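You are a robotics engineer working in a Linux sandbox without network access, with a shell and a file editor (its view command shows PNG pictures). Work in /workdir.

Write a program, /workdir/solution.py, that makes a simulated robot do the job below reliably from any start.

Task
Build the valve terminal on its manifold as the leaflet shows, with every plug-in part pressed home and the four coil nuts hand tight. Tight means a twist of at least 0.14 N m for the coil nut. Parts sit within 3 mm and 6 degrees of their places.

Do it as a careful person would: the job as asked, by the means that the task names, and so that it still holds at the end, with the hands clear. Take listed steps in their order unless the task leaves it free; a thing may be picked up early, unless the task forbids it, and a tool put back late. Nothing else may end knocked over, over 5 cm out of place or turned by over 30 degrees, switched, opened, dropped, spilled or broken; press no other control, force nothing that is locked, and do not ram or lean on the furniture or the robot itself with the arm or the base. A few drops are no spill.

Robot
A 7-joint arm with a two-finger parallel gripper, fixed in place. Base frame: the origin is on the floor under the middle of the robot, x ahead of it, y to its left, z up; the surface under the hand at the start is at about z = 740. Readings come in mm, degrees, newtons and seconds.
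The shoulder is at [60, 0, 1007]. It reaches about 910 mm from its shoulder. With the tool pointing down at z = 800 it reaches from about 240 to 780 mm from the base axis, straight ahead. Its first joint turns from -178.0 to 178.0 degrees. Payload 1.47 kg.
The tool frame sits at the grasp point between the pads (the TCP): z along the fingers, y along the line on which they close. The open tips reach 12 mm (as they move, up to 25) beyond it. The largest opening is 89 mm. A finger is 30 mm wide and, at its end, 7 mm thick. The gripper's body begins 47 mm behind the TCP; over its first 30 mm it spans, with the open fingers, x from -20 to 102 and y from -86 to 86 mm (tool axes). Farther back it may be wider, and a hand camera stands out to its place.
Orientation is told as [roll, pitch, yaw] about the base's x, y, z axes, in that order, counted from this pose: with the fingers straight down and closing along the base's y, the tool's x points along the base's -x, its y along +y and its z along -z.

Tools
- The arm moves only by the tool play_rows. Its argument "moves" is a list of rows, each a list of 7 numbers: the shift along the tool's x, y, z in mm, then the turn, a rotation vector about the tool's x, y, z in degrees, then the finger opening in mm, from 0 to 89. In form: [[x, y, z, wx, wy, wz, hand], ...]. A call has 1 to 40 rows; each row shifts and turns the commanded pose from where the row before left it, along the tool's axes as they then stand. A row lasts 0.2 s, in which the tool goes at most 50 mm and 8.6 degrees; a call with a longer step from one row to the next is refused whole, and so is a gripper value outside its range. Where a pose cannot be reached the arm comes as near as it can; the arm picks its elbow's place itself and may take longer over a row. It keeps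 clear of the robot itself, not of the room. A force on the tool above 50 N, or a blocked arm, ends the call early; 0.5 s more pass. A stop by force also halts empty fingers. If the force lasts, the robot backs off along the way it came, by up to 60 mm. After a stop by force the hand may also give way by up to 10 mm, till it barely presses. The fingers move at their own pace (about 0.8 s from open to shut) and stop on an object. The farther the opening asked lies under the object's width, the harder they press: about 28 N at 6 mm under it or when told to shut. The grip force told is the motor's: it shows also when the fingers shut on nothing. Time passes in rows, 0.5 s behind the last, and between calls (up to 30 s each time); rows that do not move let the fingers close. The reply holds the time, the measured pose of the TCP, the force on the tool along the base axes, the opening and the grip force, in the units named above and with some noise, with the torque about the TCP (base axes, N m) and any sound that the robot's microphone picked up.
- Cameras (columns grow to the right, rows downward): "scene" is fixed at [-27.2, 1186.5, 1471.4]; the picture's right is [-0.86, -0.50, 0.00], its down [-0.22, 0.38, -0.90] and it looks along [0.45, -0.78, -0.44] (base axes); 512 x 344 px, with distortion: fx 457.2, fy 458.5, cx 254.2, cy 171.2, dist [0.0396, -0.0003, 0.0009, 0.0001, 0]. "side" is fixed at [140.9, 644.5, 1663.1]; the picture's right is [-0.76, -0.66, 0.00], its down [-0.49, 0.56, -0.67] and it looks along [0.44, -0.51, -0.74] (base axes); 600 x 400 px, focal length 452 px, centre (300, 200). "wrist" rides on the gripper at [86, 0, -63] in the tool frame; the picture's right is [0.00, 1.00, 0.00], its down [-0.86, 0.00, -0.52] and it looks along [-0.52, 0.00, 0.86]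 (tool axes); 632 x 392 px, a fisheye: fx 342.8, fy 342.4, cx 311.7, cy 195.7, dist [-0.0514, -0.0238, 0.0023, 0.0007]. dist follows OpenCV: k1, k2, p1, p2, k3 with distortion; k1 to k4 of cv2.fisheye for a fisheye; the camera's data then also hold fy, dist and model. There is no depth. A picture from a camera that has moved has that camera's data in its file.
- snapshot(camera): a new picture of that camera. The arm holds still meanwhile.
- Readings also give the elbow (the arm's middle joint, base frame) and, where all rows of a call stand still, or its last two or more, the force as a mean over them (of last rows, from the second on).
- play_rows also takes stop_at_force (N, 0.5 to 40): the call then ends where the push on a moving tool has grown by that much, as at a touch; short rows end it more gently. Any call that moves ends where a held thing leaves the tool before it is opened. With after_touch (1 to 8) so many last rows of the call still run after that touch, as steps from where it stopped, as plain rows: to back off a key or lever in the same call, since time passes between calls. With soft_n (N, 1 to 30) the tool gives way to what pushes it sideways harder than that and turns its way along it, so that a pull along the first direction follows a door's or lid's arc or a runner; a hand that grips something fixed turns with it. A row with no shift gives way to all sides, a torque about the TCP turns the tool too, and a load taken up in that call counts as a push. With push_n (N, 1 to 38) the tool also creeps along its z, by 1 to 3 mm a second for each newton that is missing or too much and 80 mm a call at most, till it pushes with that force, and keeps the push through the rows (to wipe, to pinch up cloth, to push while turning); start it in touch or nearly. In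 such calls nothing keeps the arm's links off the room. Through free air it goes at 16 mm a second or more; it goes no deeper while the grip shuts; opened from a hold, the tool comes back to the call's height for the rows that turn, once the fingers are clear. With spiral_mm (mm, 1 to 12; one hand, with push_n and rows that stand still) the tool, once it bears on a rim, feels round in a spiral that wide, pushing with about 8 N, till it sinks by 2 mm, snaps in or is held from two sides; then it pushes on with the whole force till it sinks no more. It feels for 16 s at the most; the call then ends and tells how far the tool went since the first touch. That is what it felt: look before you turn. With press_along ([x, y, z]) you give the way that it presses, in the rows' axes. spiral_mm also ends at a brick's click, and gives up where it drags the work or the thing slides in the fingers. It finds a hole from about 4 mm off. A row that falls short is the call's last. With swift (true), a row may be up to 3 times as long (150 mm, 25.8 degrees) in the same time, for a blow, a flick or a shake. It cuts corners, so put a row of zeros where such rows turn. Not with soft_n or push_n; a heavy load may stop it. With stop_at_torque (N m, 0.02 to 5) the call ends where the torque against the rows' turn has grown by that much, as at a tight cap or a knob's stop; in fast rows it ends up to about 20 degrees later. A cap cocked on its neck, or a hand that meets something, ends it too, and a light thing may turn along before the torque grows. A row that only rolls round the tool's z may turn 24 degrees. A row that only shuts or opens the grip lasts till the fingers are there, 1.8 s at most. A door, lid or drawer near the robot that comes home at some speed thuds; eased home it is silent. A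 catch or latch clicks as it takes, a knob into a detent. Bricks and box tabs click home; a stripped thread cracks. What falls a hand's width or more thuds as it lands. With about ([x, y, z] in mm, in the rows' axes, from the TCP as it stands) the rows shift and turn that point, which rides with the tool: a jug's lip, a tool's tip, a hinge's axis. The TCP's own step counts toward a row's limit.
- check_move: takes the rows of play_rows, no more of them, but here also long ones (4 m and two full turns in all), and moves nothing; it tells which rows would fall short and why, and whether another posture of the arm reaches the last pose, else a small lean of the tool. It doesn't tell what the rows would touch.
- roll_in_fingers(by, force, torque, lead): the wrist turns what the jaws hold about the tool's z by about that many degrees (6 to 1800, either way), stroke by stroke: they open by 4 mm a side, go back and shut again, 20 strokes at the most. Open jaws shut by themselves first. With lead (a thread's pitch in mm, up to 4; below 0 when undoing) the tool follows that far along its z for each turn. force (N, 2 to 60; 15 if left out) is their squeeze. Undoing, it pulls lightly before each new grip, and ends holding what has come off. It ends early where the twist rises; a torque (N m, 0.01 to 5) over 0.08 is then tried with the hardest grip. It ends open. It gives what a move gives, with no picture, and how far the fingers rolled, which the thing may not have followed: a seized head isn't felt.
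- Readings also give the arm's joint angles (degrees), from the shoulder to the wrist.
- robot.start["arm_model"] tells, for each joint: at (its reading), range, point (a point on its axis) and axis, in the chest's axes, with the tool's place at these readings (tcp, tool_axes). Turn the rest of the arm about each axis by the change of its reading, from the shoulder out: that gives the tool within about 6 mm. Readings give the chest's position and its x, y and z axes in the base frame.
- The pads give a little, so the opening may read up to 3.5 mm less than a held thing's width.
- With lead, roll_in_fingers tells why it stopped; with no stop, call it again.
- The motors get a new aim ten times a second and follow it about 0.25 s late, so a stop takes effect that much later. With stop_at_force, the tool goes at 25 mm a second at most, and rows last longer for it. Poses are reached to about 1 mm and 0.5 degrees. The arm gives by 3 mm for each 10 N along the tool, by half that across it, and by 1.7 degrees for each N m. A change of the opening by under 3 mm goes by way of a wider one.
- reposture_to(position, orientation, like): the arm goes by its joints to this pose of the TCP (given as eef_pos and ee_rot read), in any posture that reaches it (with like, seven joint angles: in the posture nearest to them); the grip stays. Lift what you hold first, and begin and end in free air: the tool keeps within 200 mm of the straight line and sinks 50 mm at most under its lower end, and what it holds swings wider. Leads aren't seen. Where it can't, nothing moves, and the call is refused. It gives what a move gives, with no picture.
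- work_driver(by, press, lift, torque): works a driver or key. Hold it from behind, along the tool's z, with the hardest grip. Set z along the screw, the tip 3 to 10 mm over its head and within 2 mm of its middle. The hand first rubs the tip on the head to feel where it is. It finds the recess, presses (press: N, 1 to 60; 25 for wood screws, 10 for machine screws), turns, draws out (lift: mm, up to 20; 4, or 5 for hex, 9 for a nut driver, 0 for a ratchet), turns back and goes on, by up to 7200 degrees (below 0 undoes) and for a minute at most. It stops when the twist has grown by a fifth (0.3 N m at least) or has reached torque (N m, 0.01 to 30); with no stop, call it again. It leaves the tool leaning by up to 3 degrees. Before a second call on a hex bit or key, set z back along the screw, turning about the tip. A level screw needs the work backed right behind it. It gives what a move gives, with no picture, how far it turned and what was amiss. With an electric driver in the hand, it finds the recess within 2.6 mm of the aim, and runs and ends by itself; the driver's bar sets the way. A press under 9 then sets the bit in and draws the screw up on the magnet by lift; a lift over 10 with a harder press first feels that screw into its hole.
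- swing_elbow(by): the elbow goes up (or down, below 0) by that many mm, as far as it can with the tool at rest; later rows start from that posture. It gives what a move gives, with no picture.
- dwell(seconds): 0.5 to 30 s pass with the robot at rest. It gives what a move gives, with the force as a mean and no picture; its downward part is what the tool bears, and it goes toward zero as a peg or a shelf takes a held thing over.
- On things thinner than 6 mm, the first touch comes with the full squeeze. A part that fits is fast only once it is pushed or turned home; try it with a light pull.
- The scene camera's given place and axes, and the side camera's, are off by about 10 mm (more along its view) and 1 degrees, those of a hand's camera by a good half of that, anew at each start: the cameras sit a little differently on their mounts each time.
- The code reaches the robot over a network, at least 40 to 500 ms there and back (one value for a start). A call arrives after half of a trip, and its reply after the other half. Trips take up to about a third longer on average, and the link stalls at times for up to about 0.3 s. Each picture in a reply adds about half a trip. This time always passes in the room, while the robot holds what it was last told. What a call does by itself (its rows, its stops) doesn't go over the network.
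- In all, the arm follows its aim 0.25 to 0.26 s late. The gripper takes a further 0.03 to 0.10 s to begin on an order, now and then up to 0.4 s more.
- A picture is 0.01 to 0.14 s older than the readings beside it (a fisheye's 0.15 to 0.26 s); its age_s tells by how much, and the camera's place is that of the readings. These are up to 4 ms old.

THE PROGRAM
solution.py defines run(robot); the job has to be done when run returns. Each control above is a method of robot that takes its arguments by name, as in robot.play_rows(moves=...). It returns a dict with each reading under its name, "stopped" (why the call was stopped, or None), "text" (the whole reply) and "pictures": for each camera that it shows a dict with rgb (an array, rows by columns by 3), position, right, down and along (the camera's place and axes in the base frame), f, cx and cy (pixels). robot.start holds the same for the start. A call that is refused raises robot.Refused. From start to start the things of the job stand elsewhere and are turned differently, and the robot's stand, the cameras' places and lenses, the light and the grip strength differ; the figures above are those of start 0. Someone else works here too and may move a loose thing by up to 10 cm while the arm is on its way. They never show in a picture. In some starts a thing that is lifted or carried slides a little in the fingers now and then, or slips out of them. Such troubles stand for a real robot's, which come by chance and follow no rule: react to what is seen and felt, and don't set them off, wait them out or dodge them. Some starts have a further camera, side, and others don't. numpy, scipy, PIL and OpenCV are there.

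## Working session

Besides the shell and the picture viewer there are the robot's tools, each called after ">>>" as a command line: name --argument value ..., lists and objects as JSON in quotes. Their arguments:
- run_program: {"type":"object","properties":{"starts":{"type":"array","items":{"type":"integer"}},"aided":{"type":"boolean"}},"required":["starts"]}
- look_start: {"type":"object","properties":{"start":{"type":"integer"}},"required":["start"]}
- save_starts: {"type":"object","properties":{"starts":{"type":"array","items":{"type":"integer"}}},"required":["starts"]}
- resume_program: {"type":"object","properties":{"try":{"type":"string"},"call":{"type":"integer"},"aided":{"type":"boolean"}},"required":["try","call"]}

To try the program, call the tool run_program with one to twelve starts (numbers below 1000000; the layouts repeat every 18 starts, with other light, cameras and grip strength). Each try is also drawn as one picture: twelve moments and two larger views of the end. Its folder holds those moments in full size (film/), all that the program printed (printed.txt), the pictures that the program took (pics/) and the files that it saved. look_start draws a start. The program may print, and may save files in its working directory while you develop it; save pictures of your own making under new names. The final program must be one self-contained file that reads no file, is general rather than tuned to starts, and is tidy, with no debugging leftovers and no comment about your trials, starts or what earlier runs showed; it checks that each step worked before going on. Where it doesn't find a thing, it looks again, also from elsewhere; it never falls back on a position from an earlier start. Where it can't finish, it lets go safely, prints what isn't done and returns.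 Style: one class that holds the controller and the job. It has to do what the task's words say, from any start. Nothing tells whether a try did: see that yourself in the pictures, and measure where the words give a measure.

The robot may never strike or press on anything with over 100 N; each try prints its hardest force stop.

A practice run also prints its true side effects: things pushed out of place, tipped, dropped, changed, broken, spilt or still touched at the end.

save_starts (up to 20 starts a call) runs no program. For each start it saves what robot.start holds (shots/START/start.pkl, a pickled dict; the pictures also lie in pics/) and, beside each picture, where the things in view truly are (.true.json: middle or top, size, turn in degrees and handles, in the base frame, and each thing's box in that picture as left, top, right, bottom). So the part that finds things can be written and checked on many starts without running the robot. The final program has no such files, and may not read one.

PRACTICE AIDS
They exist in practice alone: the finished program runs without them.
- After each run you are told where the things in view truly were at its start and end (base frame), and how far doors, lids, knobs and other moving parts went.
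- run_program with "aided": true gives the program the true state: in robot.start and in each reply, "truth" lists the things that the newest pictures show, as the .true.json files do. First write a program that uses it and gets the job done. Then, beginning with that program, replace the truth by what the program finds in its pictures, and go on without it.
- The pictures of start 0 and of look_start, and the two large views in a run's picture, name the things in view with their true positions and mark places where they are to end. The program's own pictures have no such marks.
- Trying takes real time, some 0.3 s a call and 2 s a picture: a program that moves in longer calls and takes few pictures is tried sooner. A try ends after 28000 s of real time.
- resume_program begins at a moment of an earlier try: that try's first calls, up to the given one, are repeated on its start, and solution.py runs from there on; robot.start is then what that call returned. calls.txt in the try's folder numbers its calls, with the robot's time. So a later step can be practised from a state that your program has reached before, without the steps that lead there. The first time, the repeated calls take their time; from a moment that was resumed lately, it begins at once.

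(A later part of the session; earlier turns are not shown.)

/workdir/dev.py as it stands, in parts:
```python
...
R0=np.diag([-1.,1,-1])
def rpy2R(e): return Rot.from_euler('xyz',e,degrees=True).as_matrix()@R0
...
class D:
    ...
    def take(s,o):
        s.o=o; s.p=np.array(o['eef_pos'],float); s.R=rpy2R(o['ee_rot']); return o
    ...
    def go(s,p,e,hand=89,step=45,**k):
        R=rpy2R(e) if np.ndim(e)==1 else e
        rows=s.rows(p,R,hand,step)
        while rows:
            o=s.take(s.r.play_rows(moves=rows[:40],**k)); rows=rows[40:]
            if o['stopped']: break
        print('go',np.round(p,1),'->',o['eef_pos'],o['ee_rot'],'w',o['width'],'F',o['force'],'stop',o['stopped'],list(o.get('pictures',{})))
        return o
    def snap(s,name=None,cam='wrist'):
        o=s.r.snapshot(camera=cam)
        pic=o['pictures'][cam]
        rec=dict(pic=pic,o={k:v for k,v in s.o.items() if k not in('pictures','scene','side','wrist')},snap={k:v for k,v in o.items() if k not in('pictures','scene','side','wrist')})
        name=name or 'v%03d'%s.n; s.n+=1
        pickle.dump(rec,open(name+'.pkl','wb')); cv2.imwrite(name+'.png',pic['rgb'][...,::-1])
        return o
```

>>> run_program --starts '[0]' --aided true

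```text
start 0: the program ran to its end; ended at 25 s after 24 calls; force stops 0; side effects: none; picture: runs/002_start0/film.png
truly, at the start (base frame, mm): solenoid coil middle [682.0, -116.0, 753.0], turned 56.0 degrees; solenoid coil middle [690.0, -33.0, 753.0], turned -153.0 degrees; solenoid coil middle [832.0, -390.0, 753.0], turned 35.0 degrees; solenoid coil middle [835.0, -301.0, 753.0], turned -18.0 degrees; air valve middle [700.0, 132.0, 768.0], turned 35.0 degrees; coil nut middle [752.0, -84.0, 746.0], turned 15.0 degrees; air valve middle [670.0, 287.0, 772.0], turned 161.0 degrees; coil nut middle [683.0, 62.0, 746.0], turned 144.0 degrees; air valve middle [364.0, 317.0, 768.0], turned 44.0 degrees; coil nut middle [627.0, -278.0, 750.0], turned -140.0 degrees; air valve middle [689.0, 527.0, 768.0], turned 50.0 degrees; coil nut middle [448.0, -45.0, 746.0], turned 13.0 degrees; blanking plate middle [478.0, 27.0, 750.0], turned 90.0 degrees; bus module middle [658.0, 211.0, 769.0], turned 117.0 degrees; silencer middle [533.0, -101.0, 770.0], turned -104.0 degrees; silencer middle [469.0, -265.0, 764.0], turned 42.0 degrees
truly, at the end (base frame, mm): solenoid coil middle [682.0, -116.0, 753.0], turned 56.0 degrees; solenoid coil middle [690.0, -33.0, 753.0], turned -153.0 degrees; solenoid coil middle [832.0, -390.0, 753.0], turned 35.0 degrees; solenoid coil middle [835.0, -301.0, 753.0], turned -18.0 degrees; air valve middle [700.0, 132.0, 768.0], turned 35.0 degrees; coil nut middle [752.0, -84.0, 746.0], turned 15.0 degrees; air valve middle [670.0, 287.0, 772.0], turned 161.0 degrees; coil nut middle [683.0, 62.0, 746.0], turned 144.0 degrees; air valve middle [364.0, 317.0, 768.0], turned 44.0 degrees; coil nut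 middle [627.0, -278.0, 750.0], turned -140.0 degrees; air valve middle [689.0, 527.0, 768.0], turned 50.0 degrees; coil nut middle [448.0, -45.0, 746.0], turned 13.0 degrees; blanking plate middle [478.0, 27.0, 750.0], turned 90.0 degrees; bus module middle [658.0, 211.0, 769.0], turned 117.0 degrees; silencer middle [533.0, -101.0, 770.0], turned -104.0 degrees; silencer middle [469.0, -265.0, 764.0], turned 42.0 degrees
/workdir/runs/002_start0 ['Refused', '__class__', '__delattr__', '__dict__', '__dir__', '__doc__', '__eq__', '__firstlineno__', '__format__', '__ge__', '__getattr__', '__getattribute__', '__getstate__', '__gt__', '__hash__', '__init__', '__init_subclass__', '__le__', '__lt__', '__module__', '__ne__', '__new__', '__reduce__', '__reduce_ex__', '__repr__', '__setattr__', '__sizeof__', '__static_attributes__', '__str__', '__subclasshook__', '__weakref__', '_answer', '_n', 'start']
go [ 500    0 1000] -> [501.1, 0.7, 1000.0] [-0.1, 0.1, -0.1] w 88.8 F [0.8, 0.0, 0.3] stop None []
time_s: 1.9
eef_pos: [501.1, 0.7, 1000.0]
ee_rot: [-0.1, 0.1, -0.1]
force: [0.8, 0.0, 0.3]
ft_torque: [-0.01, 0.02, 0.0]
width: 88.8
finger_force: 0.0
joint angles: [-40.2, -8.4, 38.2, 118.6, 5.5, 68.2, 175.7]
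elbow: [78.7, 29.0, 1304.7]
joints allow a turn about the tool's z of: [0.0, -350.0]
chest position: [0.0, -0.0, 1006.9]
chest axes: [[1.0, 0.0, 0.0], [0.0, 1.0, 0.0], [0.0, 0.0, 1.0]]
dict_keys(['stopped', 'text', 'time_s', 'eef_pos', 'ee_rot', 'force', 'ft_torque', 'width', 'finger_force', 'joint angles', 'elbow', "joints allow a turn about the tool's z of", 'chest position', 'chest axes', 'truth', 'pictures'])
taken
dict_keys(['stopped', 'text', 'taken', 'truth', 'pictures'])
go [700   0 950] -> [699.9, -0.6, 951.3] [0.0, -24.6, 0.1] w 88.8 F [0.5, -0.4, 0.3] stop None []
go [760 120 940] -> [759.4, 119.7, 941.0] [0.2, -25.3, -0.2] w 88.8 F [0.3, -0.5, 0.6] stop None []
go [760  40 940] -> [759.9, 39.7, 939.0] [-0.3, -25.1, 0.3] w 88.8 F [0.4, -0.4, 0.8] stop None []
go [760 -40 940] -> [759.2, -40.2, 939.2] [0.3, -25.2, -0.4] w 88.8 F [0.2, -0.1, 0.5] stop None []
go [ 760 -120  940] -> [761.7, -118.3, 940.7] [-0.1, -25.0, 0.3] w 88.8 F [-0.9, -0.6, 0.3] stop None []
go [ 760 -120  850] -> [760.2, -121.1, 850.9] [0.0, -24.9, -0.1] w 88.8 F [-0.1, -0.1, -0.6] stop None []
go [760 -40 850] -> [758.7, -39.6, 849.9] [-0.1, -25.0, 0.2] w 88.8 F [-0.9, 0.9, -0.1] stop None []
go [760  40 850] -> [760.1, 38.5, 850.2] [0.2, -25.0, -0.2] w 88.8 F [0.2, 1.0, -0.8] stop None []
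go [760 120 850] -> [759.9, 120.8, 849.8] [-0.1, -25.2, 0.0] w 88.8 F [-0.5, 0.2, -0.9] stop None []
go [600 100 850] -> [600.1, 100.8, 849.1] [-0.1, 0.4, 0.2] w 88.8 F [-0.2, 0.2, 0.2] stop None []
go [ 600 -100  850] -> [599.5, -99.7, 851.5] [0.0, 0.0, -0.1] w 88.8 F [-0.5, 0.0, 0.2] stop None []
```

```bash
cd /workdir; ls runs/002_start0 runs/002_start0/pics | head -60; cat runs/002_start0/calls.txt | cut -c1-200| head -5; cat > mont.py <<'EOF'
import sys,cv2,numpy as np
def mont(fs,out,cols=3,scale=1.0,rot=False,crop=None):
    ims=[cv2.imread(f) if isinstance(f,str) else f for f in fs]
    if crop: ims=[i[crop[1]:crop[3],crop[0]:crop[2]] for i in ims]
    if rot: ims=[i[::-1,::-1] for i in ims]
    ims=[cv2.resize(i,None,fx=scale,fy=scale,interpolation=cv2.INTER_CUBIC if scale>1 else cv2.INTER_AREA) for i in ims]
    h=max(i.shape[0] for i in ims); w=max(i.shape[1] for i in ims)
    ims=[cv2.copyMakeBorder(i,0,h-i.shape[0],0,w-i.shape[1],cv2.BORDER_CONSTANT) for i in ims]
    while len(ims)%cols: ims.append(np.zeros_like(ims[0]))
    cv2.imwrite(out,np.vstack([np.hstack(ims[i:i+cols]) for i in range(0,len(ims),cols)]))
if __name__=='__main__':
    a=sys.argv
    mont(a[4:],'/workdir/v/m.png',int(a[1]),float(a[2]),a[3]=='r')
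EOF
python3 mont.py 3 1 r runs/002_start0/v0*.png
```

```text
runs/002_start0:
calls.txt
film
film.png
pics
printed.txt
solution.py
v000.pkl
v000.png
v001.pkl
v001.png
v002.pkl
v002.png
v003.pkl
v003.png
v004.pkl
v004.png
v005.pkl
v005.png
v006.pkl
v006.png
v007.pkl
v007.png
v008.pkl
v008.png
v009.pkl
v009.png
v010.pkl
v010.png
v011.pkl
v011.png

runs/002_start0/pics:
000_scene.json
000_scene.png
000_side.json
000_side.png
000_wrist.json
000_wrist.png
002_wrist.json
002_wrist.png
004_wrist.json
004_wrist.png
007_wrist.json
007_wrist.png
009_wrist.json
009_wrist.png
011_wrist.json
011_wrist.png
014_wrist.json
014_wrist.png
016_wrist.json
016_wrist.png
018_wrist.json
018_wrist.png
021_wrist.json
021_wrist.png
023_wrist.json
023_wrist.png
025_wrist.json
1 1.9 s play_rows
2 2.1 s snapshot
3 4.1 s play_rows
4 4.3 s snapshot
5 5.9 s play_rows
```

View /workdir/v/m.png

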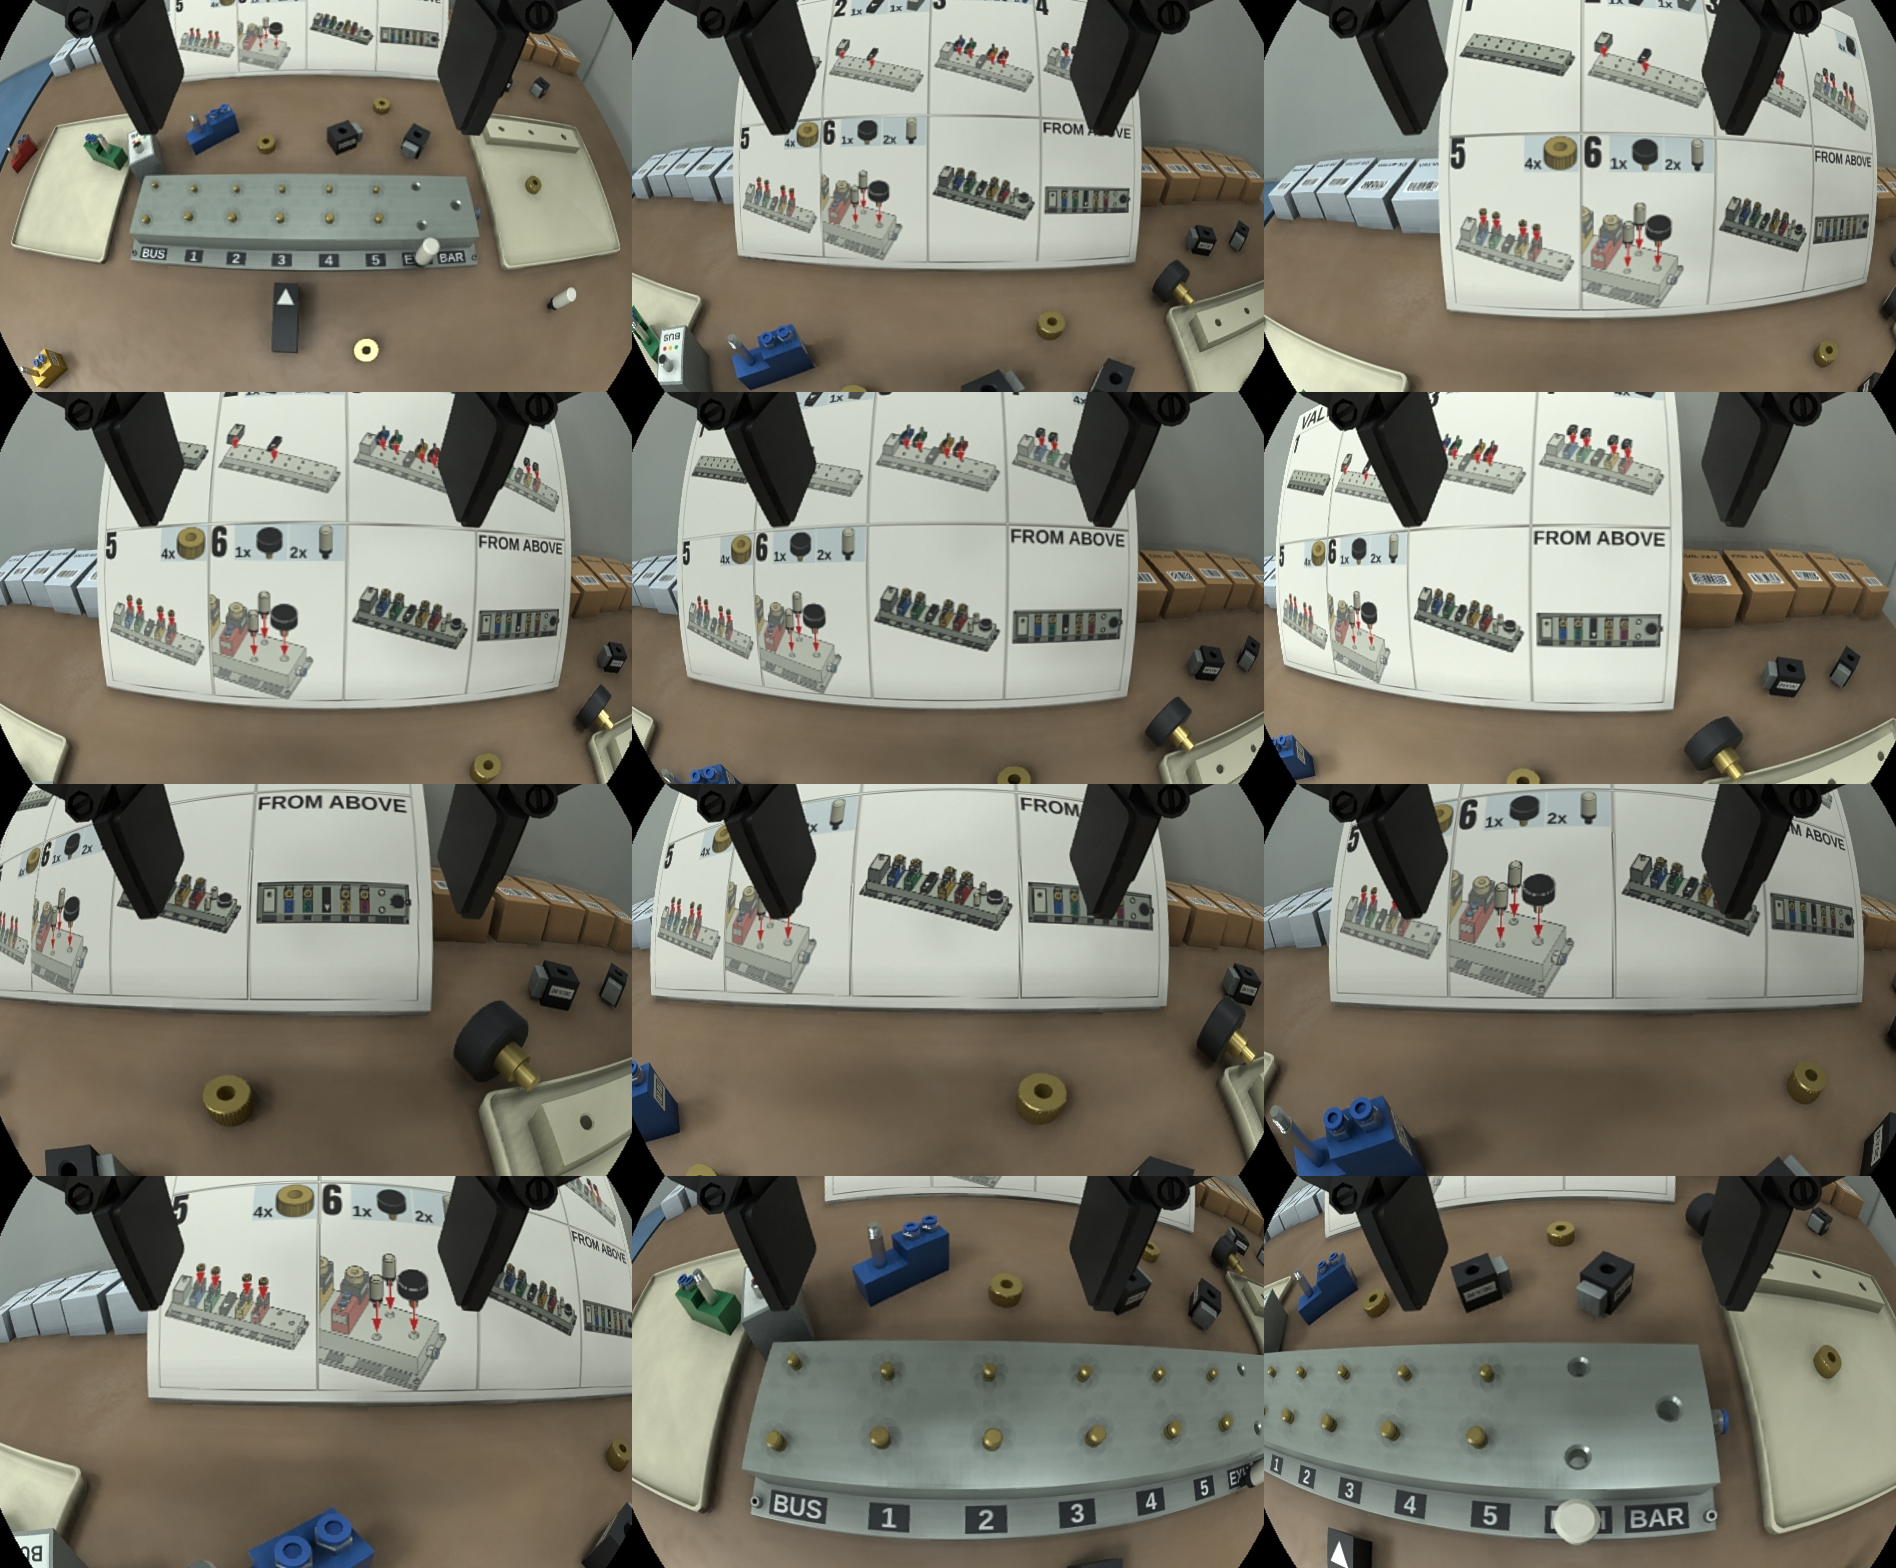

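```bash
cd /workdir; cat >> dev.py <<'EOF'
CAMP=np.array([86.,0,-63]); CAMA=np.array([-0.517,0,0.856])
def view_pose(target,dist,yaw,lean=0,side=0):
    R=rpy2R([0,0,yaw])@Rot.from_euler('yx',[lean,side],degrees=True).as_matrix()
    return np.array(target,float)-R@(CAMP+CAMA*dist),R
def goyaw(d,p,R,hand=89):
    """turn in pieces, never through the wrist's dead zone"""
    def rel(p,R):
        az=np.degrees(np.arctan2(p[1],p[0]-60)); y=R[:,1]; return (np.degrees(np.arctan2(-y[0],y[1]))-az)%360,az
    a,az0=rel(d.p,d.R); b,az1=rel(p,R)
    if abs(a-b)>150:
        m=(d.p+p)/2; m[2]=max(d.p[2],p[2]); d.go(m,[0,0,(a+b)/2+(az0+az1)/2],hand)
    return d.go(p,R,hand)
EOF
cat > solution.py <<'EOF'
import sys,os; sys.path.insert(0,'/workdir')
from dev import *
def run(robot):
    d=D(robot); t0=time.time()
    d.go([450,-100,950],[0,0,90]); d.go([500,0,950],[0,0,180]); print(d.o['text'])
    print(robot.check_move(moves=[[0,0,0,0,0,200,89]]))
    print(robot.check_move(moves=[[400,0,0,0,0,0,89]]))
    k=0
    for tg,dist,yaw,lean,side in [((590,20,770),280,180,15,0),((590,20,770),280,120,15,0),((590,20,770),280,90,25,0),((590,20,770),280,40,0,0),
          ((590,100,770),180,40,0,0),((590,100,770),180,90,0,0),((590,100,770),180,180,0,0),((590,100,770),180,180,25,0),((590,100,770),200,180,0,25),((590,100,770),180,270,0,0),
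          ((590,-80,770),180,300,0,0),((590,-80,770),180,240,0,0),((590,-80,770),180,180,0,0),((590,-80,770),180,180,25,0),((590,-80,770),200,180,0,-25),((590,-80,770),180,90,0,0),((590,-80,770),180,20,0,0),((590,-80,770),220,20,-25,0)]:
        p,R=view_pose(tg,dist,yaw,lean,side); goyaw(d,p,R); d.snap('m%02d'%k); k+=1
    print(time.time()-t0)
    for nm,tg,dist,yaws in [('plate',(478,27,752),150,(30,110,200,290)),('nut',(448,-45,746),140,(290,110)),('sil',(469,-265,764),150,(30,200)),
                            ('valve',(364,317,768),150,(70,134,224,314,380)),('coil',(690,-33,755),150,(300,207,117,27)),('bus',(658,211,769),160,(40,117,207,297))]:
        for i,y in enumerate(yaws):
            p,R=view_pose(tg,dist,y,-5); 
            if i==0: d.go(d.p+[0,0,60],d.R); goyaw(d,p+[0,0,60],R)
            goyaw(d,p,R); d.snap('%s%d'%(nm,i))
    print(time.time()-t0)
    for i in range(8):
        d.go([550,100,860],[0,0,180])
    for i in range(4):
        o=d.take(robot.play_rows(moves=[[0,0,0,0,0,0,89]])); print(o['eef_pos'],o['ee_rot'])
    for i in range(6):
        o=d.take(robot.play_rows(moves=[[0.3,0,0,0,0,0,89]])); print(o['eef_pos'],o['ee_rot'])
    for i in range(6):
        o=d.take(robot.play_rows(moves=[[-0.3,0,0,0,0,0,89]])); print(o['eef_pos'],o['ee_rot'])
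    for w in (60,40,22,0):
        o=d.take(robot.play_rows(moves=[[0,0,0,0,0,0,w]])); print(o['text'][:200].replace('\n',' ')); d.snap('w%d'%w)
EOF
```

```text
(no output)
```

>>> run_program --starts '[0]'

```text
start 0: the program ran to its end; ended at 168 s after 129 calls; force stops 0; side effects: none; picture: runs/003_start0/film.png
truly, at the start (base frame, mm): solenoid coil middle [682.0, -116.0, 753.0], turned 56.0 degrees; solenoid coil middle [690.0, -33.0, 753.0], turned -153.0 degrees; solenoid coil middle [832.0, -390.0, 753.0], turned 35.0 degrees; solenoid coil middle [835.0, -301.0, 753.0], turned -18.0 degrees; air valve middle [700.0, 132.0, 768.0], turned 35.0 degrees; coil nut middle [752.0, -84.0, 746.0], turned 15.0 degrees; air valve middle [670.0, 287.0, 772.0], turned 161.0 degrees; coil nut middle [683.0, 62.0, 746.0], turned 144.0 degrees; air valve middle [364.0, 317.0, 768.0], turned 44.0 degrees; coil nut middle [627.0, -278.0, 750.0], turned -140.0 degrees; air valve middle [689.0, 527.0, 768.0], turned 50.0 degrees; coil nut middle [448.0, -45.0, 746.0], turned 13.0 degrees; blanking plate middle [478.0, 27.0, 750.0], turned 90.0 degrees; bus module middle [658.0, 211.0, 769.0], turned 117.0 degrees; silencer middle [533.0, -101.0, 770.0], turned -104.0 degrees; silencer middle [469.0, -265.0, 764.0], turned 42.0 degrees
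truly, at the end (base frame, mm): solenoid coil middle [682.0, -116.0, 753.0], turned 56.0 degrees; solenoid coil middle [690.0, -33.0, 753.0], turned -153.0 degrees; solenoid coil middle [832.0, -390.0, 753.0], turned 35.0 degrees; solenoid coil middle [835.0, -301.0, 753.0], turned -18.0 degrees; air valve middle [700.0, 132.0, 768.0], turned 35.0 degrees; coil nut middle [752.0, -84.0, 746.0], turned 15.0 degrees; air valve middle [670.0, 287.0, 772.0], turned 161.0 degrees; coil nut middle [683.0, 62.0, 746.0], turned 144.0 degrees; air valve middle [364.0, 317.0, 768.0], turned 44.0 degrees; coil nut middle [627.0, -278.0, 750.0], turned -140.0 degrees; air valve middle [689.0, 527.0, 768.0], turned 50.0 degrees; coil nut middle [448.0, -45.0, 746.0], turned 13.0 degrees; blanking plate middle [478.0, 27.0, 750.0], turned 90.0 degrees; bus module middle [658.0, 211.0, 769.0], turned 117.0 degrees; silencer middle [533.0, -101.0, 770.0], turned -104.0 degrees; silencer middle [469.0, -265.0, 764.0], turned 42.0 degrees
0.1, 0.4] stop None []
go [660.8 212.4 843. ] -> [660.6, 212.3, 842.2] [-0.3, -5.1, -153.3] w 88.8 F [0.4, 0.8, 0.6] stop None []
go [656.6 213.8 843. ] -> [656.9, 215.1, 843.2] [-0.3, -5.1, -63.0] w 88.8 F [0.4, -0.4, -0.4] stop None []
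112.02434945106506
go [550 100 860] -> [549.5, 99.9, 860.3] [0.0, 0.3, -180.0] w 88.8 F [0.0, -0.7, 0.6] stop None []
go [550 100 860] -> [550.0, 99.4, 859.0] [0.1, 0.2, -179.8] w 88.8 F [0.5, 0.0, 0.9] stop None []
go [550 100 860] -> [550.0, 100.0, 860.0] [-0.1, -0.5, 179.7] w 88.8 F [0.6, 0.9, 0.1] stop None []
go [550 100 860] -> [550.7, 100.3, 860.4] [0.1, 0.2, -179.8] w 88.8 F [0.1, -0.4, -0.3] stop None []
go [550 100 860] -> [550.2, 99.8, 860.1] [0.1, 0.2, -179.8] w 88.8 F [0.0, -0.1, 0.3] stop None []
go [550 100 860] -> [549.6, 100.6, 859.8] [-0.4, 0.0, 179.8] w 88.8 F [0.5, 0.1, 0.0] stop None []
go [550 100 860] -> [550.2, 99.7, 859.9] [0.3, -0.2, 179.7] w 88.8 F [0.0, 0.3, 0.2] stop None []
go [550 100 860] -> [550.1, 99.8, 859.9] [0.1, 0.2, -179.8] w 88.8 F [0.0, 0.7, 0.3] stop None []
[550.1, 99.8, 859.9] [0.1, 0.2, -179.8]
[550.1, 99.8, 859.9] [0.1, 0.2, -179.8]
[550.1, 99.7, 859.9] [0.1, 0.2, -179.8]
[550.1, 99.8, 859.9] [0.1, 0.2, -179.8]
[550.1, 99.8, 859.9] [0.1, 0.2, -179.8]
[550.8, 100.1, 859.6] [0.1, 0.2, -179.8]
[550.8, 100.0, 859.7] [0.1, 0.2, -179.8]
[550.9, 100.0, 859.7] [0.1, 0.2, -179.8]
[550.9, 100.0, 859.7] [0.1, 0.2, -179.8]
[551.1, 99.2, 859.6] [0.1, 0.2, -179.8]
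[551.2, 99.2, 859.7] [0.1, 0.2, -179.8]
[551.2, 99.3, 859.7] [0.1, 0.2, -179.8]
[550.7, 100.2, 860.0] [0.1, 0.2, -179.8]
[550.8, 100.2, 860.0] [0.1, 0.2, -179.8]
[550.8, 100.2, 860.0] [0.1, 0.2, -179.8]
[549.9, 99.4, 860.0] [0.1, 0.2, -179.8]
time_s: 163.2 eef_pos: [549.7, 99.6, 859.8] ee_rot: [-0.2, 0.0, -179.7] force: [-0.7, 0.3, 0.4] mean force: [-0.13, 0.04, 0.09] ft_torque: [0.0, 0.01, 0.01] width: 60.1 finger_force: 0.1 joint angles:
time_s: 164.6 eef_pos: [549.7, 99.7, 859.8] ee_rot: [-0.2, 0.0, -179.7] force: [-0.2, 0.5, 0.3] mean force: [0.14, 0.0, 0.2] ft_torque: [0.0, -0.01, 0.01] width: 39.9 finger_force: 0.1 joint angles: [
time_s: 166.2 eef_pos: [549.7, 99.7, 859.8] ee_rot: [-0.2, 0.0, -179.7] force: [0.4, -0.7, 0.0] mean force: [0.09, -0.04, 0.01] ft_torque: [-0.01, 0.01, -0.02] width: 22.0 finger_force: 0.0 joint angl
time_s: 167.8 eef_pos: [549.7, 99.7, 859.8] ee_rot: [-0.2, 0.0, -179.7] force: [0.3, -0.4, -0.2] mean force: [0.07, -0.05, -0.06] ft_torque: [0.02, -0.01, 0.0] width: 0.0 finger_force: 22.6 joint angl
```

```bash
cd /workdir; head -c 2500 runs/003_start0/printed.txt; grep -n "stop [^N]" runs/003_start0/printed.txt; grep -E "^[0-9]+\.[0-9]+$" runs/003_start0/printed.txt; python3 mont.py 3 1 n runs/003_start0/{plate,nut,sil,valve}[0-9].png; python3 -c "
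from mont import *
import glob
fs=[f for n in ['plate','nut','sil','valve','coil','bus'] for f in sorted(glob.glob(f'runs/003_start0/{n}[0-9].png'))]
mont(fs,'v/m.png',6,1.5,False,(212,90,412,290))"
```

```text
go [ 450 -100  950] -> [450.0, -100.3, 948.8] [0.3, -0.1, 90.2] w 88.8 F [-0.3, 0.6, -0.2] stop None []
go [500   0 950] -> [500.5, -0.2, 950.8] [0.2, 0.1, 179.7] w 88.8 F [0.0, -0.2, 0.4] stop None []
time_s: 6.2
eef_pos: [500.5, -0.2, 950.8]
ee_rot: [0.2, 0.1, 179.7]
force: [0.0, -0.2, 0.4]
ft_torque: [0.01, 0.01, 0.0]
width: 88.8
finger_force: 0.1
joint angles: [-9.4, -4.6, 9.2, 124.8, 0.7, 59.6, -0.2]
elbow: [88.1, 3.8, 1301.5]
joints allow a turn about the tool's z of: [170.0, -170.0]
chest position: [0.0, -0.0, 1006.9]
chest axes: [[1.0, 0.0, 0.0], [0.0, 1.0, 0.0], [0.0, 0.0, 1.0]]
{'stopped': None, 'text': 'every row is in reach', 'every row is in reach': '', 'pictures': {}}
{'stopped': None, 'text': 'would fall short: row 1 (row 1: the arm is stretched; short by 144.0 mm and 0.0 degrees; no clear posture reaches the last pose from here)', 'would fall short': 'row 1 (row 1: the arm is stretched; short by 144.0 mm and 0.0 degrees; no clear posture reaches the last pose from here)', 'pictures': {}}
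go [601.   20.  955.9] -> [601.2, 21.4, 957.2] [0.2, 14.9, 180.0] w 88.8 F [-0.4, 0.9, 0.1] stop None []
go [595.5  10.4 955.9] -> [595.3, 9.5, 955.7] [-0.6, 15.1, 120.0] w 88.8 F [-0.8, -0.4, 0.3] stop None []
go [590.   41.4 955. ] -> [590.4, 41.2, 955.8] [0.0, 25.0, 90.0] w 88.8 F [-0.4, 0.1, -0.4] stop None []
go [545.  -17.8 946.7] -> [544.2, -17.4, 946.1] [0.2, 0.0, 39.9] w 88.8 F [0.4, -1.0, -0.6] stop None []
go [584.6  95.5 861.1] -> [585.4, 94.1, 862.1] [0.1, 0.1, 39.8] w 88.8 F [-1.0, -0.4, 0.2] stop None []
go [590.   92.9 861.1] -> [589.1, 93.9, 859.7] [0.2, 0.2, 90.4] w 88.8 F [0.1, -0.5, -0.5] stop None []
go [597.1 100.  861.1] -> [597.7, 100.3, 860.9] [0.1, 0.4, -179.9] w 88.8 F [-0.2, -0.4, -0.1] stop None []
go [557.9 100.  855.5] -> [558.2, 99.6, 856.1] [-0.4, 24.9, 179.4] w 88.8 F [0.1, -0.9, 0.5] stop None []
go [607.4  54.3 868.1] -> [607.3, 55.0, 867.9] [-24.9, 0.0, -179.9] w 88.8 F [1.7, 0.4, 0.0] stop None []
go [590.  107.1 861.1] -> [589.2, 107.3, 861.0] [0.0, 0.0, -90.1] w 88.8 F [1.4, 0.4, 0.4] stop None []
go [586.5 -73.9 861.1] -> [587.1, -73.5, 861.1] [0.2, 0.0, -59.7] w 88.8 F [-0.5, -0.6, 1.1] stop None []
go [593.5 -73.9 861.1] -> [594.2, -75.9, 861.6] [-0.3, -0.3, -120.4] w 88.8 F [0.6, 0.0, 0.2] stop None []
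go [597.1 -80.  861.1] -> [596.7, -78.6, 860.4] [0.0, 0.0, -179.9] w 88.8 F [0.0, -1.3, 0.1] stop None []
go [557.9 -80.  855.5] -> [557.1, -80.3, 854.9] [0.1, 25.4, -180.0] w 88.8 F [0.4, -0.5, -0.6] stop None []
g46.787986040115356
112.02434945106506
```

View /workdir/v/m.png

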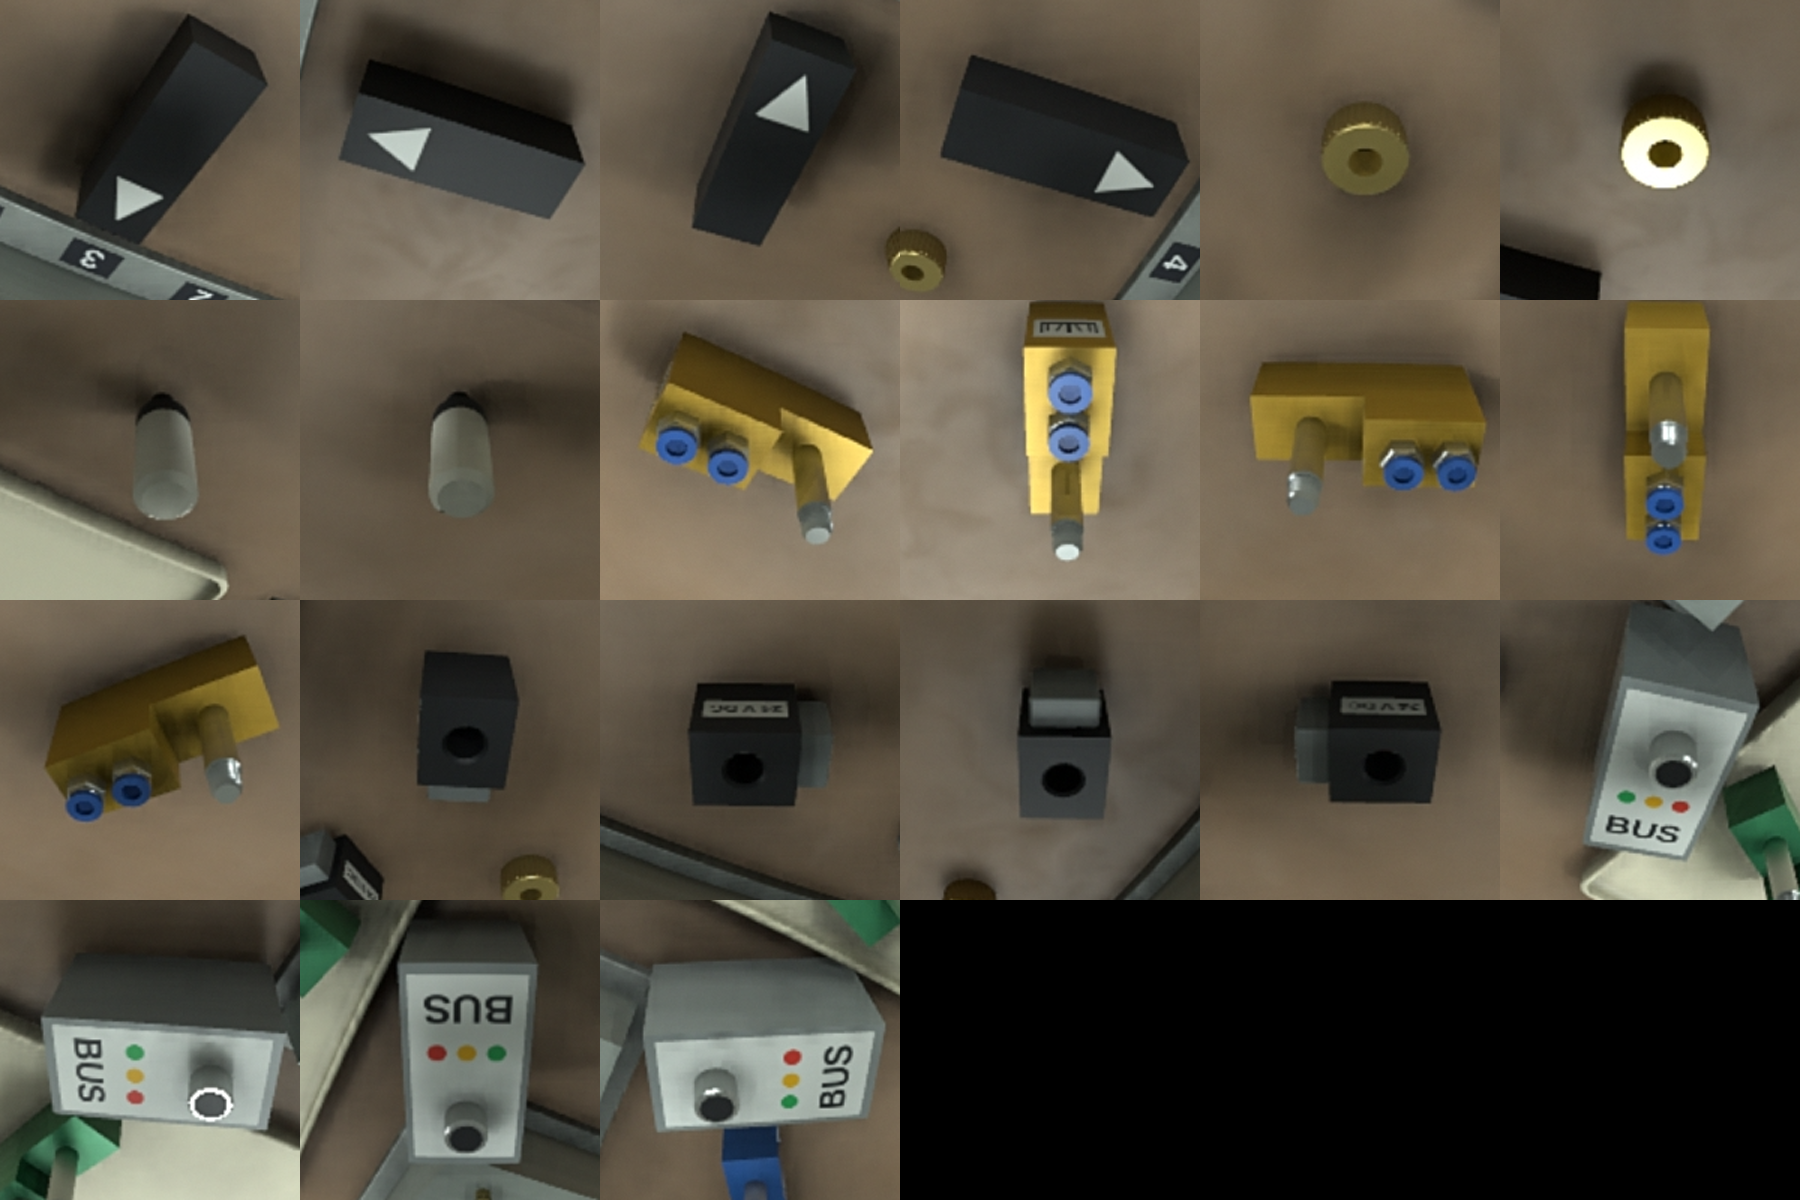

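```bash
cd /workdir; python3 mont.py 3 1 n runs/003_start0/{m00,m02,m05,m07,m12,m16,w60,w22,w0}.png
```

```text
(no output)
```

View /workdir/v/m.png

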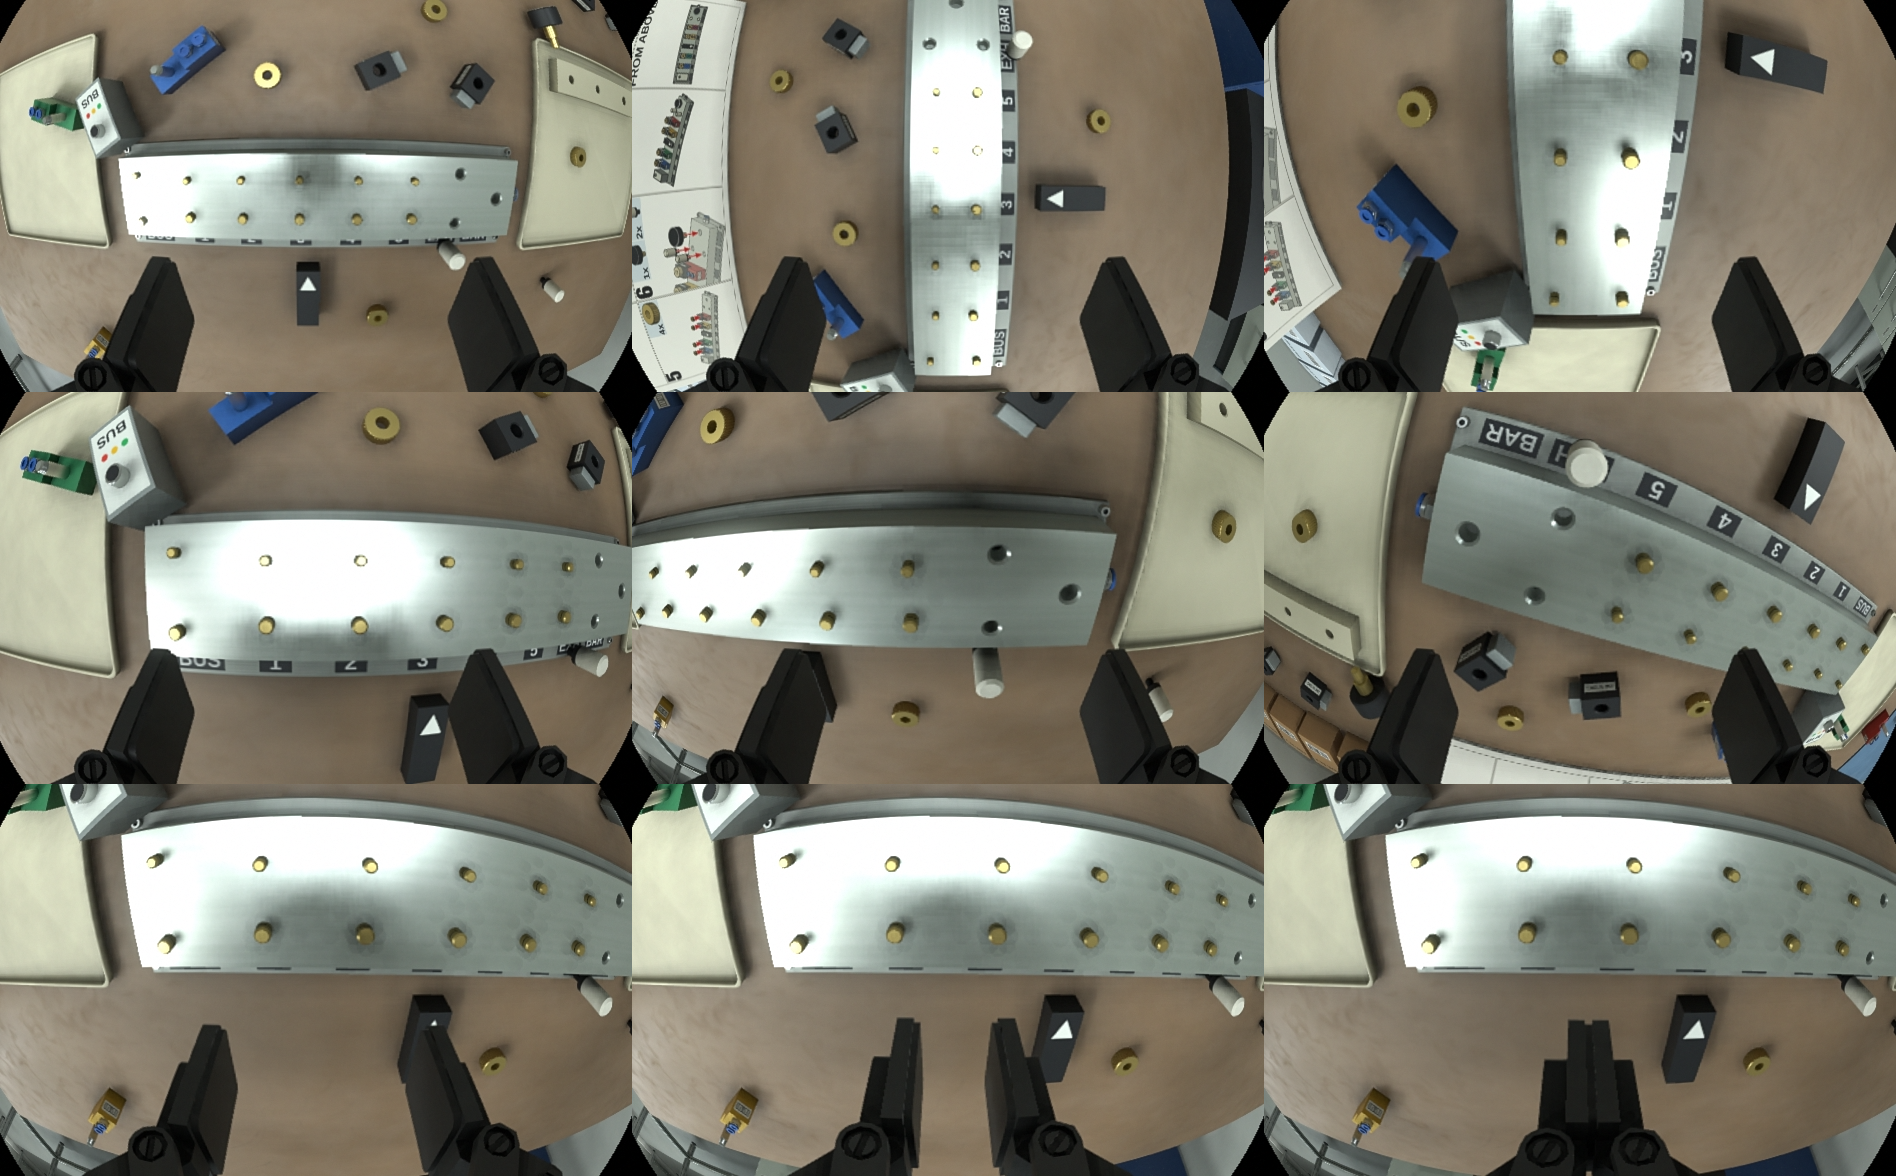

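```bash
cd /workdir; cat > cam.py <<'EOF'
import numpy as np, cv2, pickle, glob
from types import SimpleNamespace as NS
from scipy.spatial.transform import Rotation as Rot
from dev import rpy2R
def load(f):
    r=pickle.load(open(f,'rb')); pic=r['pic']
    R=np.array([pic['right'],pic['down'],pic['along']],float).T
    u,_,vt=np.linalg.svd(R); R=u@vt
    return NS(rgb=pic['rgb'],R0=R,p0=np.array(pic['position'],float),R=R,p=np.array(pic['position'],float),f=np.array([pic['f'],pic['fy']]),c=np.array([pic['cx'],pic['cy']]),k=np.array(pic['dist']),
              tp=np.array(r['o']['eef_pos']),tR=rpy2R(r['o']['ee_rot']),w=r['o']['width'],rec=r,name=f)
def setcal(v,c):
    v.R=v.R0@Rot.from_rotvec(np.radians(c[3:6])).as_matrix(); v.p=v.p0+v.R0@c[:3]
def project(v,P):
    q=(P-v.p)@v.R; r=np.hypot(q[...,0],q[...,1])+1e-9; t=np.arctan2(r,q[...,2]); t2=t*t; k=v.k
    d=t*(1+t2*(k[0]+t2*(k[1]+t2*(k[2]+t2*k[3]))))
    return q[...,:2]*(d/r)[...,None]*v.f+v.c
def rays(v,uv):
    m=(np.asarray(uv,float)-v.c)/v.f; d=np.hypot(m[...,0],m[...,1])+1e-9; t=d.copy(); k=v.k
    for _ in range(8):
        t2=t*t; t=d/(1+t2*(k[0]+t2*(k[1]+t2*(k[2]+t2*k[3]))))
    q=np.concatenate([m*(np.sin(t)/d)[...,None],np.cos(t)[...,None]],-1)
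    return q@v.R.T
def onplane(v,uv,z):
    r=rays(v,uv); return v.p+r*((z-v.p[2])/r[...,2])[...,None]
def rectify(v,o,ex,ey,w,h,res):
    a,b=np.meshgrid(np.arange(int(w/res))*res,np.arange(int(h/res))*res)
    uv=project(v,np.array(o,float)+a[...,None]*np.array(ex,float)+b[...,None]*np.array(ey,float)).astype(np.float32)
    return cv2.remap(v.rgb,uv[...,0],uv[...,1],cv2.INTER_CUBIC)
def triang(vs,uvs):
    A=np.zeros((3,3));b=np.zeros(3)
    for v,uv in zip(vs,uvs):
        r=rays(v,uv); M=np.eye(3)-np.outer(r,r); A+=M; b+=M@v.p
    return np.linalg.solve(A,b)
EOF
cat > ba0.py <<'EOF'
from cam import *
from scipy.optimize import least_squares
vs=[load(f) for f in sorted(glob.glob('runs/003_start0/*.pkl'))+sorted(glob.glob('runs/002_start0/*.pkl'))]
for v in vs[:3]: print(v.tR.T@(v.p-v.tp), np.round(v.tR.T@v.R,4))
sift=cv2.SIFT_create(contrastThreshold=0.02)
F=[]
for v in vs:
    g=cv2.resize(cv2.cvtColor(v.rgb,cv2.COLOR_RGB2GRAY),None,fx=2,fy=2,interpolation=cv2.INTER_CUBIC)
    k,d=sift.detectAndCompute(g,None); uv=(np.array([x.pt for x in k])-0.25+0.5)/2-0.5; F.append((uv,d))
M=[]; bf=cv2.BFMatcher()
for i in range(len(vs)):
    for j in range(i):
        if np.linalg.norm(vs[i].p-vs[j].p)<20: continue
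        m=[(a.queryIdx,a.trainIdx) for a,b in bf.knnMatch(F[i][1],F[j][1],k=2) if a.distance<0.6*b.distance]
        if len(m)<3: continue
        m=np.array(m); a=F[i][0][m[:,0]]; b=F[j][0][m[:,1]]; ok=np.linalg.norm(a-b,axis=1)>8
        if ok.sum(): M.append([i,j,a[ok],b[ok]])
def res(c):
    for v in vs: setcal(v,c)
    out=[]
    for i,j,a,b in M:
        ra=rays(vs[i],a); rb=rays(vs[j],b); t=vs[j].p-vs[i].p; t/=np.linalg.norm(t)
        na=np.cross(t,ra); nb=np.cross(t,rb)
        out.append(np.sum(na*rb,1)/np.sqrt(np.sum(na**2,1)+np.sum(nb**2,1))*343)
    return np.concatenate(out)
c=np.zeros(6)
for s in (5,2,0.7,0.4):
    c=least_squares(res,c,loss='cauchy',f_scale=s).x; r=res(c); print(s,c.round(2),len(r),np.median(abs(r)))
np.save('cal0.npy',c)
EOF
python3 ba0.py
```

```text
[ 86.92169303   1.16091482 -63.95640357] [[ 7.000e-04 -8.559e-01 -5.171e-01]
 [ 1.000e+00  6.000e-04  3.000e-04]
 [ 1.000e-04 -5.171e-01  8.559e-01]]
[ 85.22718017   1.11496672 -63.4584479 ] [[-1.100e-03 -8.561e-01 -5.168e-01]
 [ 1.000e+00 -1.200e-03 -1.000e-04]
 [-5.000e-04 -5.168e-01  8.561e-01]]
[ 85.13701302  -1.0602127  -63.81618105] [[-7.000e-04 -8.559e-01 -5.171e-01]
 [ 1.000e+00 -4.000e-04 -7.000e-04]
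 [ 4.000e-04 -5.171e-01  8.559e-01]]
5 [-3.89  3.27  7.94 -0.12  0.04 -0.39] 30888 12.299506718630727
2 [-3.91  3.48  7.98 -0.06  0.04 -0.39] 30888 12.316719617451923
0.7 [-3.93  3.56  7.94 -0.05  0.03 -0.38] 30888 12.31784224669451
0.4 [-3.93  3.61  7.88 -0.04  0.03 -0.37] 30888 12.319889020925178
```

```bash
cd /workdir; cat > solution.py <<'EOF'
import sys,os; sys.path.insert(0,'/workdir')
from dev import *
def run(robot):
    d=D(robot)
    d.go([450,-100,950],[0,0,45]); d.go([520,0,850],[0,0,90]); 
    def step(*rows):
        d.take(robot.play_rows(moves=[list(r)+[0]*(6-len(r))+[89] for r in rows])); d.snap()
    d.snap(); d.snap()
    for i in range(8): step([0,0.3,0])
    for i in range(8): step([0,-0.3,0])
    for i in range(3): step([0,40,0],[0,40,0],[0,0,0],[0,-40,0],[0,-40,0])
    for i in range(3): step([0,-40,0],[0,-40,0],[0,0,0],[0,40,0],[0,40,0])
    for i in range(2): step([0,0,-40],[0,0,0],[0,0,40])
    for i in range(2): step([0,0,0,0,0,20],[0,0,0],[0,0,0,0,0,-20])
    step([0,0,0],[0,0,0],[0,0,0])
    for i in range(2):
        d.take(robot.play_rows(moves=[[0,40,0,0,0,0,89]])); step([0,-40,0])
    for i in range(6): step([0,0,0,0,0,0.2])
EOF
```

```text
(no output)
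```

>>> run_program --starts '[0]' --aided true

```text
start 0: the program ran to its end; ended at 56 s after 76 calls; force stops 0; side effects: none; picture: runs/004_start0/film.png
truly, at the start (base frame, mm): solenoid coil middle [682.0, -116.0, 753.0], turned 56.0 degrees; solenoid coil middle [690.0, -33.0, 753.0], turned -153.0 degrees; solenoid coil middle [832.0, -390.0, 753.0], turned 35.0 degrees; solenoid coil middle [835.0, -301.0, 753.0], turned -18.0 degrees; air valve middle [700.0, 132.0, 768.0], turned 35.0 degrees; coil nut middle [752.0, -84.0, 746.0], turned 15.0 degrees; air valve middle [670.0, 287.0, 772.0], turned 161.0 degrees; coil nut middle [683.0, 62.0, 746.0], turned 144.0 degrees; air valve middle [364.0, 317.0, 768.0], turned 44.0 degrees; coil nut middle [627.0, -278.0, 750.0], turned -140.0 degrees; air valve middle [689.0, 527.0, 768.0], turned 50.0 degrees; coil nut middle [448.0, -45.0, 746.0], turned 13.0 degrees; blanking plate middle [478.0, 27.0, 750.0], turned 90.0 degrees; bus module middle [658.0, 211.0, 769.0], turned 117.0 degrees; silencer middle [533.0, -101.0, 770.0], turned -104.0 degrees; silencer middle [469.0, -265.0, 764.0], turned 42.0 degrees
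truly, at the end (base frame, mm): solenoid coil middle [682.0, -116.0, 753.0], turned 56.0 degrees; solenoid coil middle [690.0, -33.0, 753.0], turned -153.0 degrees; solenoid coil middle [832.0, -390.0, 753.0], turned 35.0 degrees; solenoid coil middle [835.0, -301.0, 753.0], turned -18.0 degrees; air valve middle [700.0, 132.0, 768.0], turned 35.0 degrees; coil nut middle [752.0, -84.0, 746.0], turned 15.0 degrees; air valve middle [670.0, 287.0, 772.0], turned 161.0 degrees; coil nut middle [683.0, 62.0, 746.0], turned 144.0 degrees; air valve middle [364.0, 317.0, 768.0], turned 44.0 degrees; coil nut middle [627.0, -278.0, 750.0], turned -140.0 degrees; air valve middle [689.0, 527.0, 768.0], turned 50.0 degrees; coil nut middle [448.0, -45.0, 746.0], turned 13.0 degrees; blanking plate middle [478.0, 27.0, 750.0], turned 90.0 degrees; bus module middle [658.0, 211.0, 769.0], turned 117.0 degrees; silencer middle [533.0, -101.0, 770.0], turned -104.0 degrees; silencer middle [469.0, -265.0, 764.0], turned 42.0 degrees
go [ 450 -100  950] -> [450.7, -99.8, 949.3] [0.0, 0.0, 45.1] w 88.8 F [0.2, 0.4, -0.2] stop None []
go [520   0 850] -> [519.7, -0.2, 851.6] [-0.1, 0.0, 89.9] w 88.8 F [0.1, -0.2, 0.7] stop None []
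```

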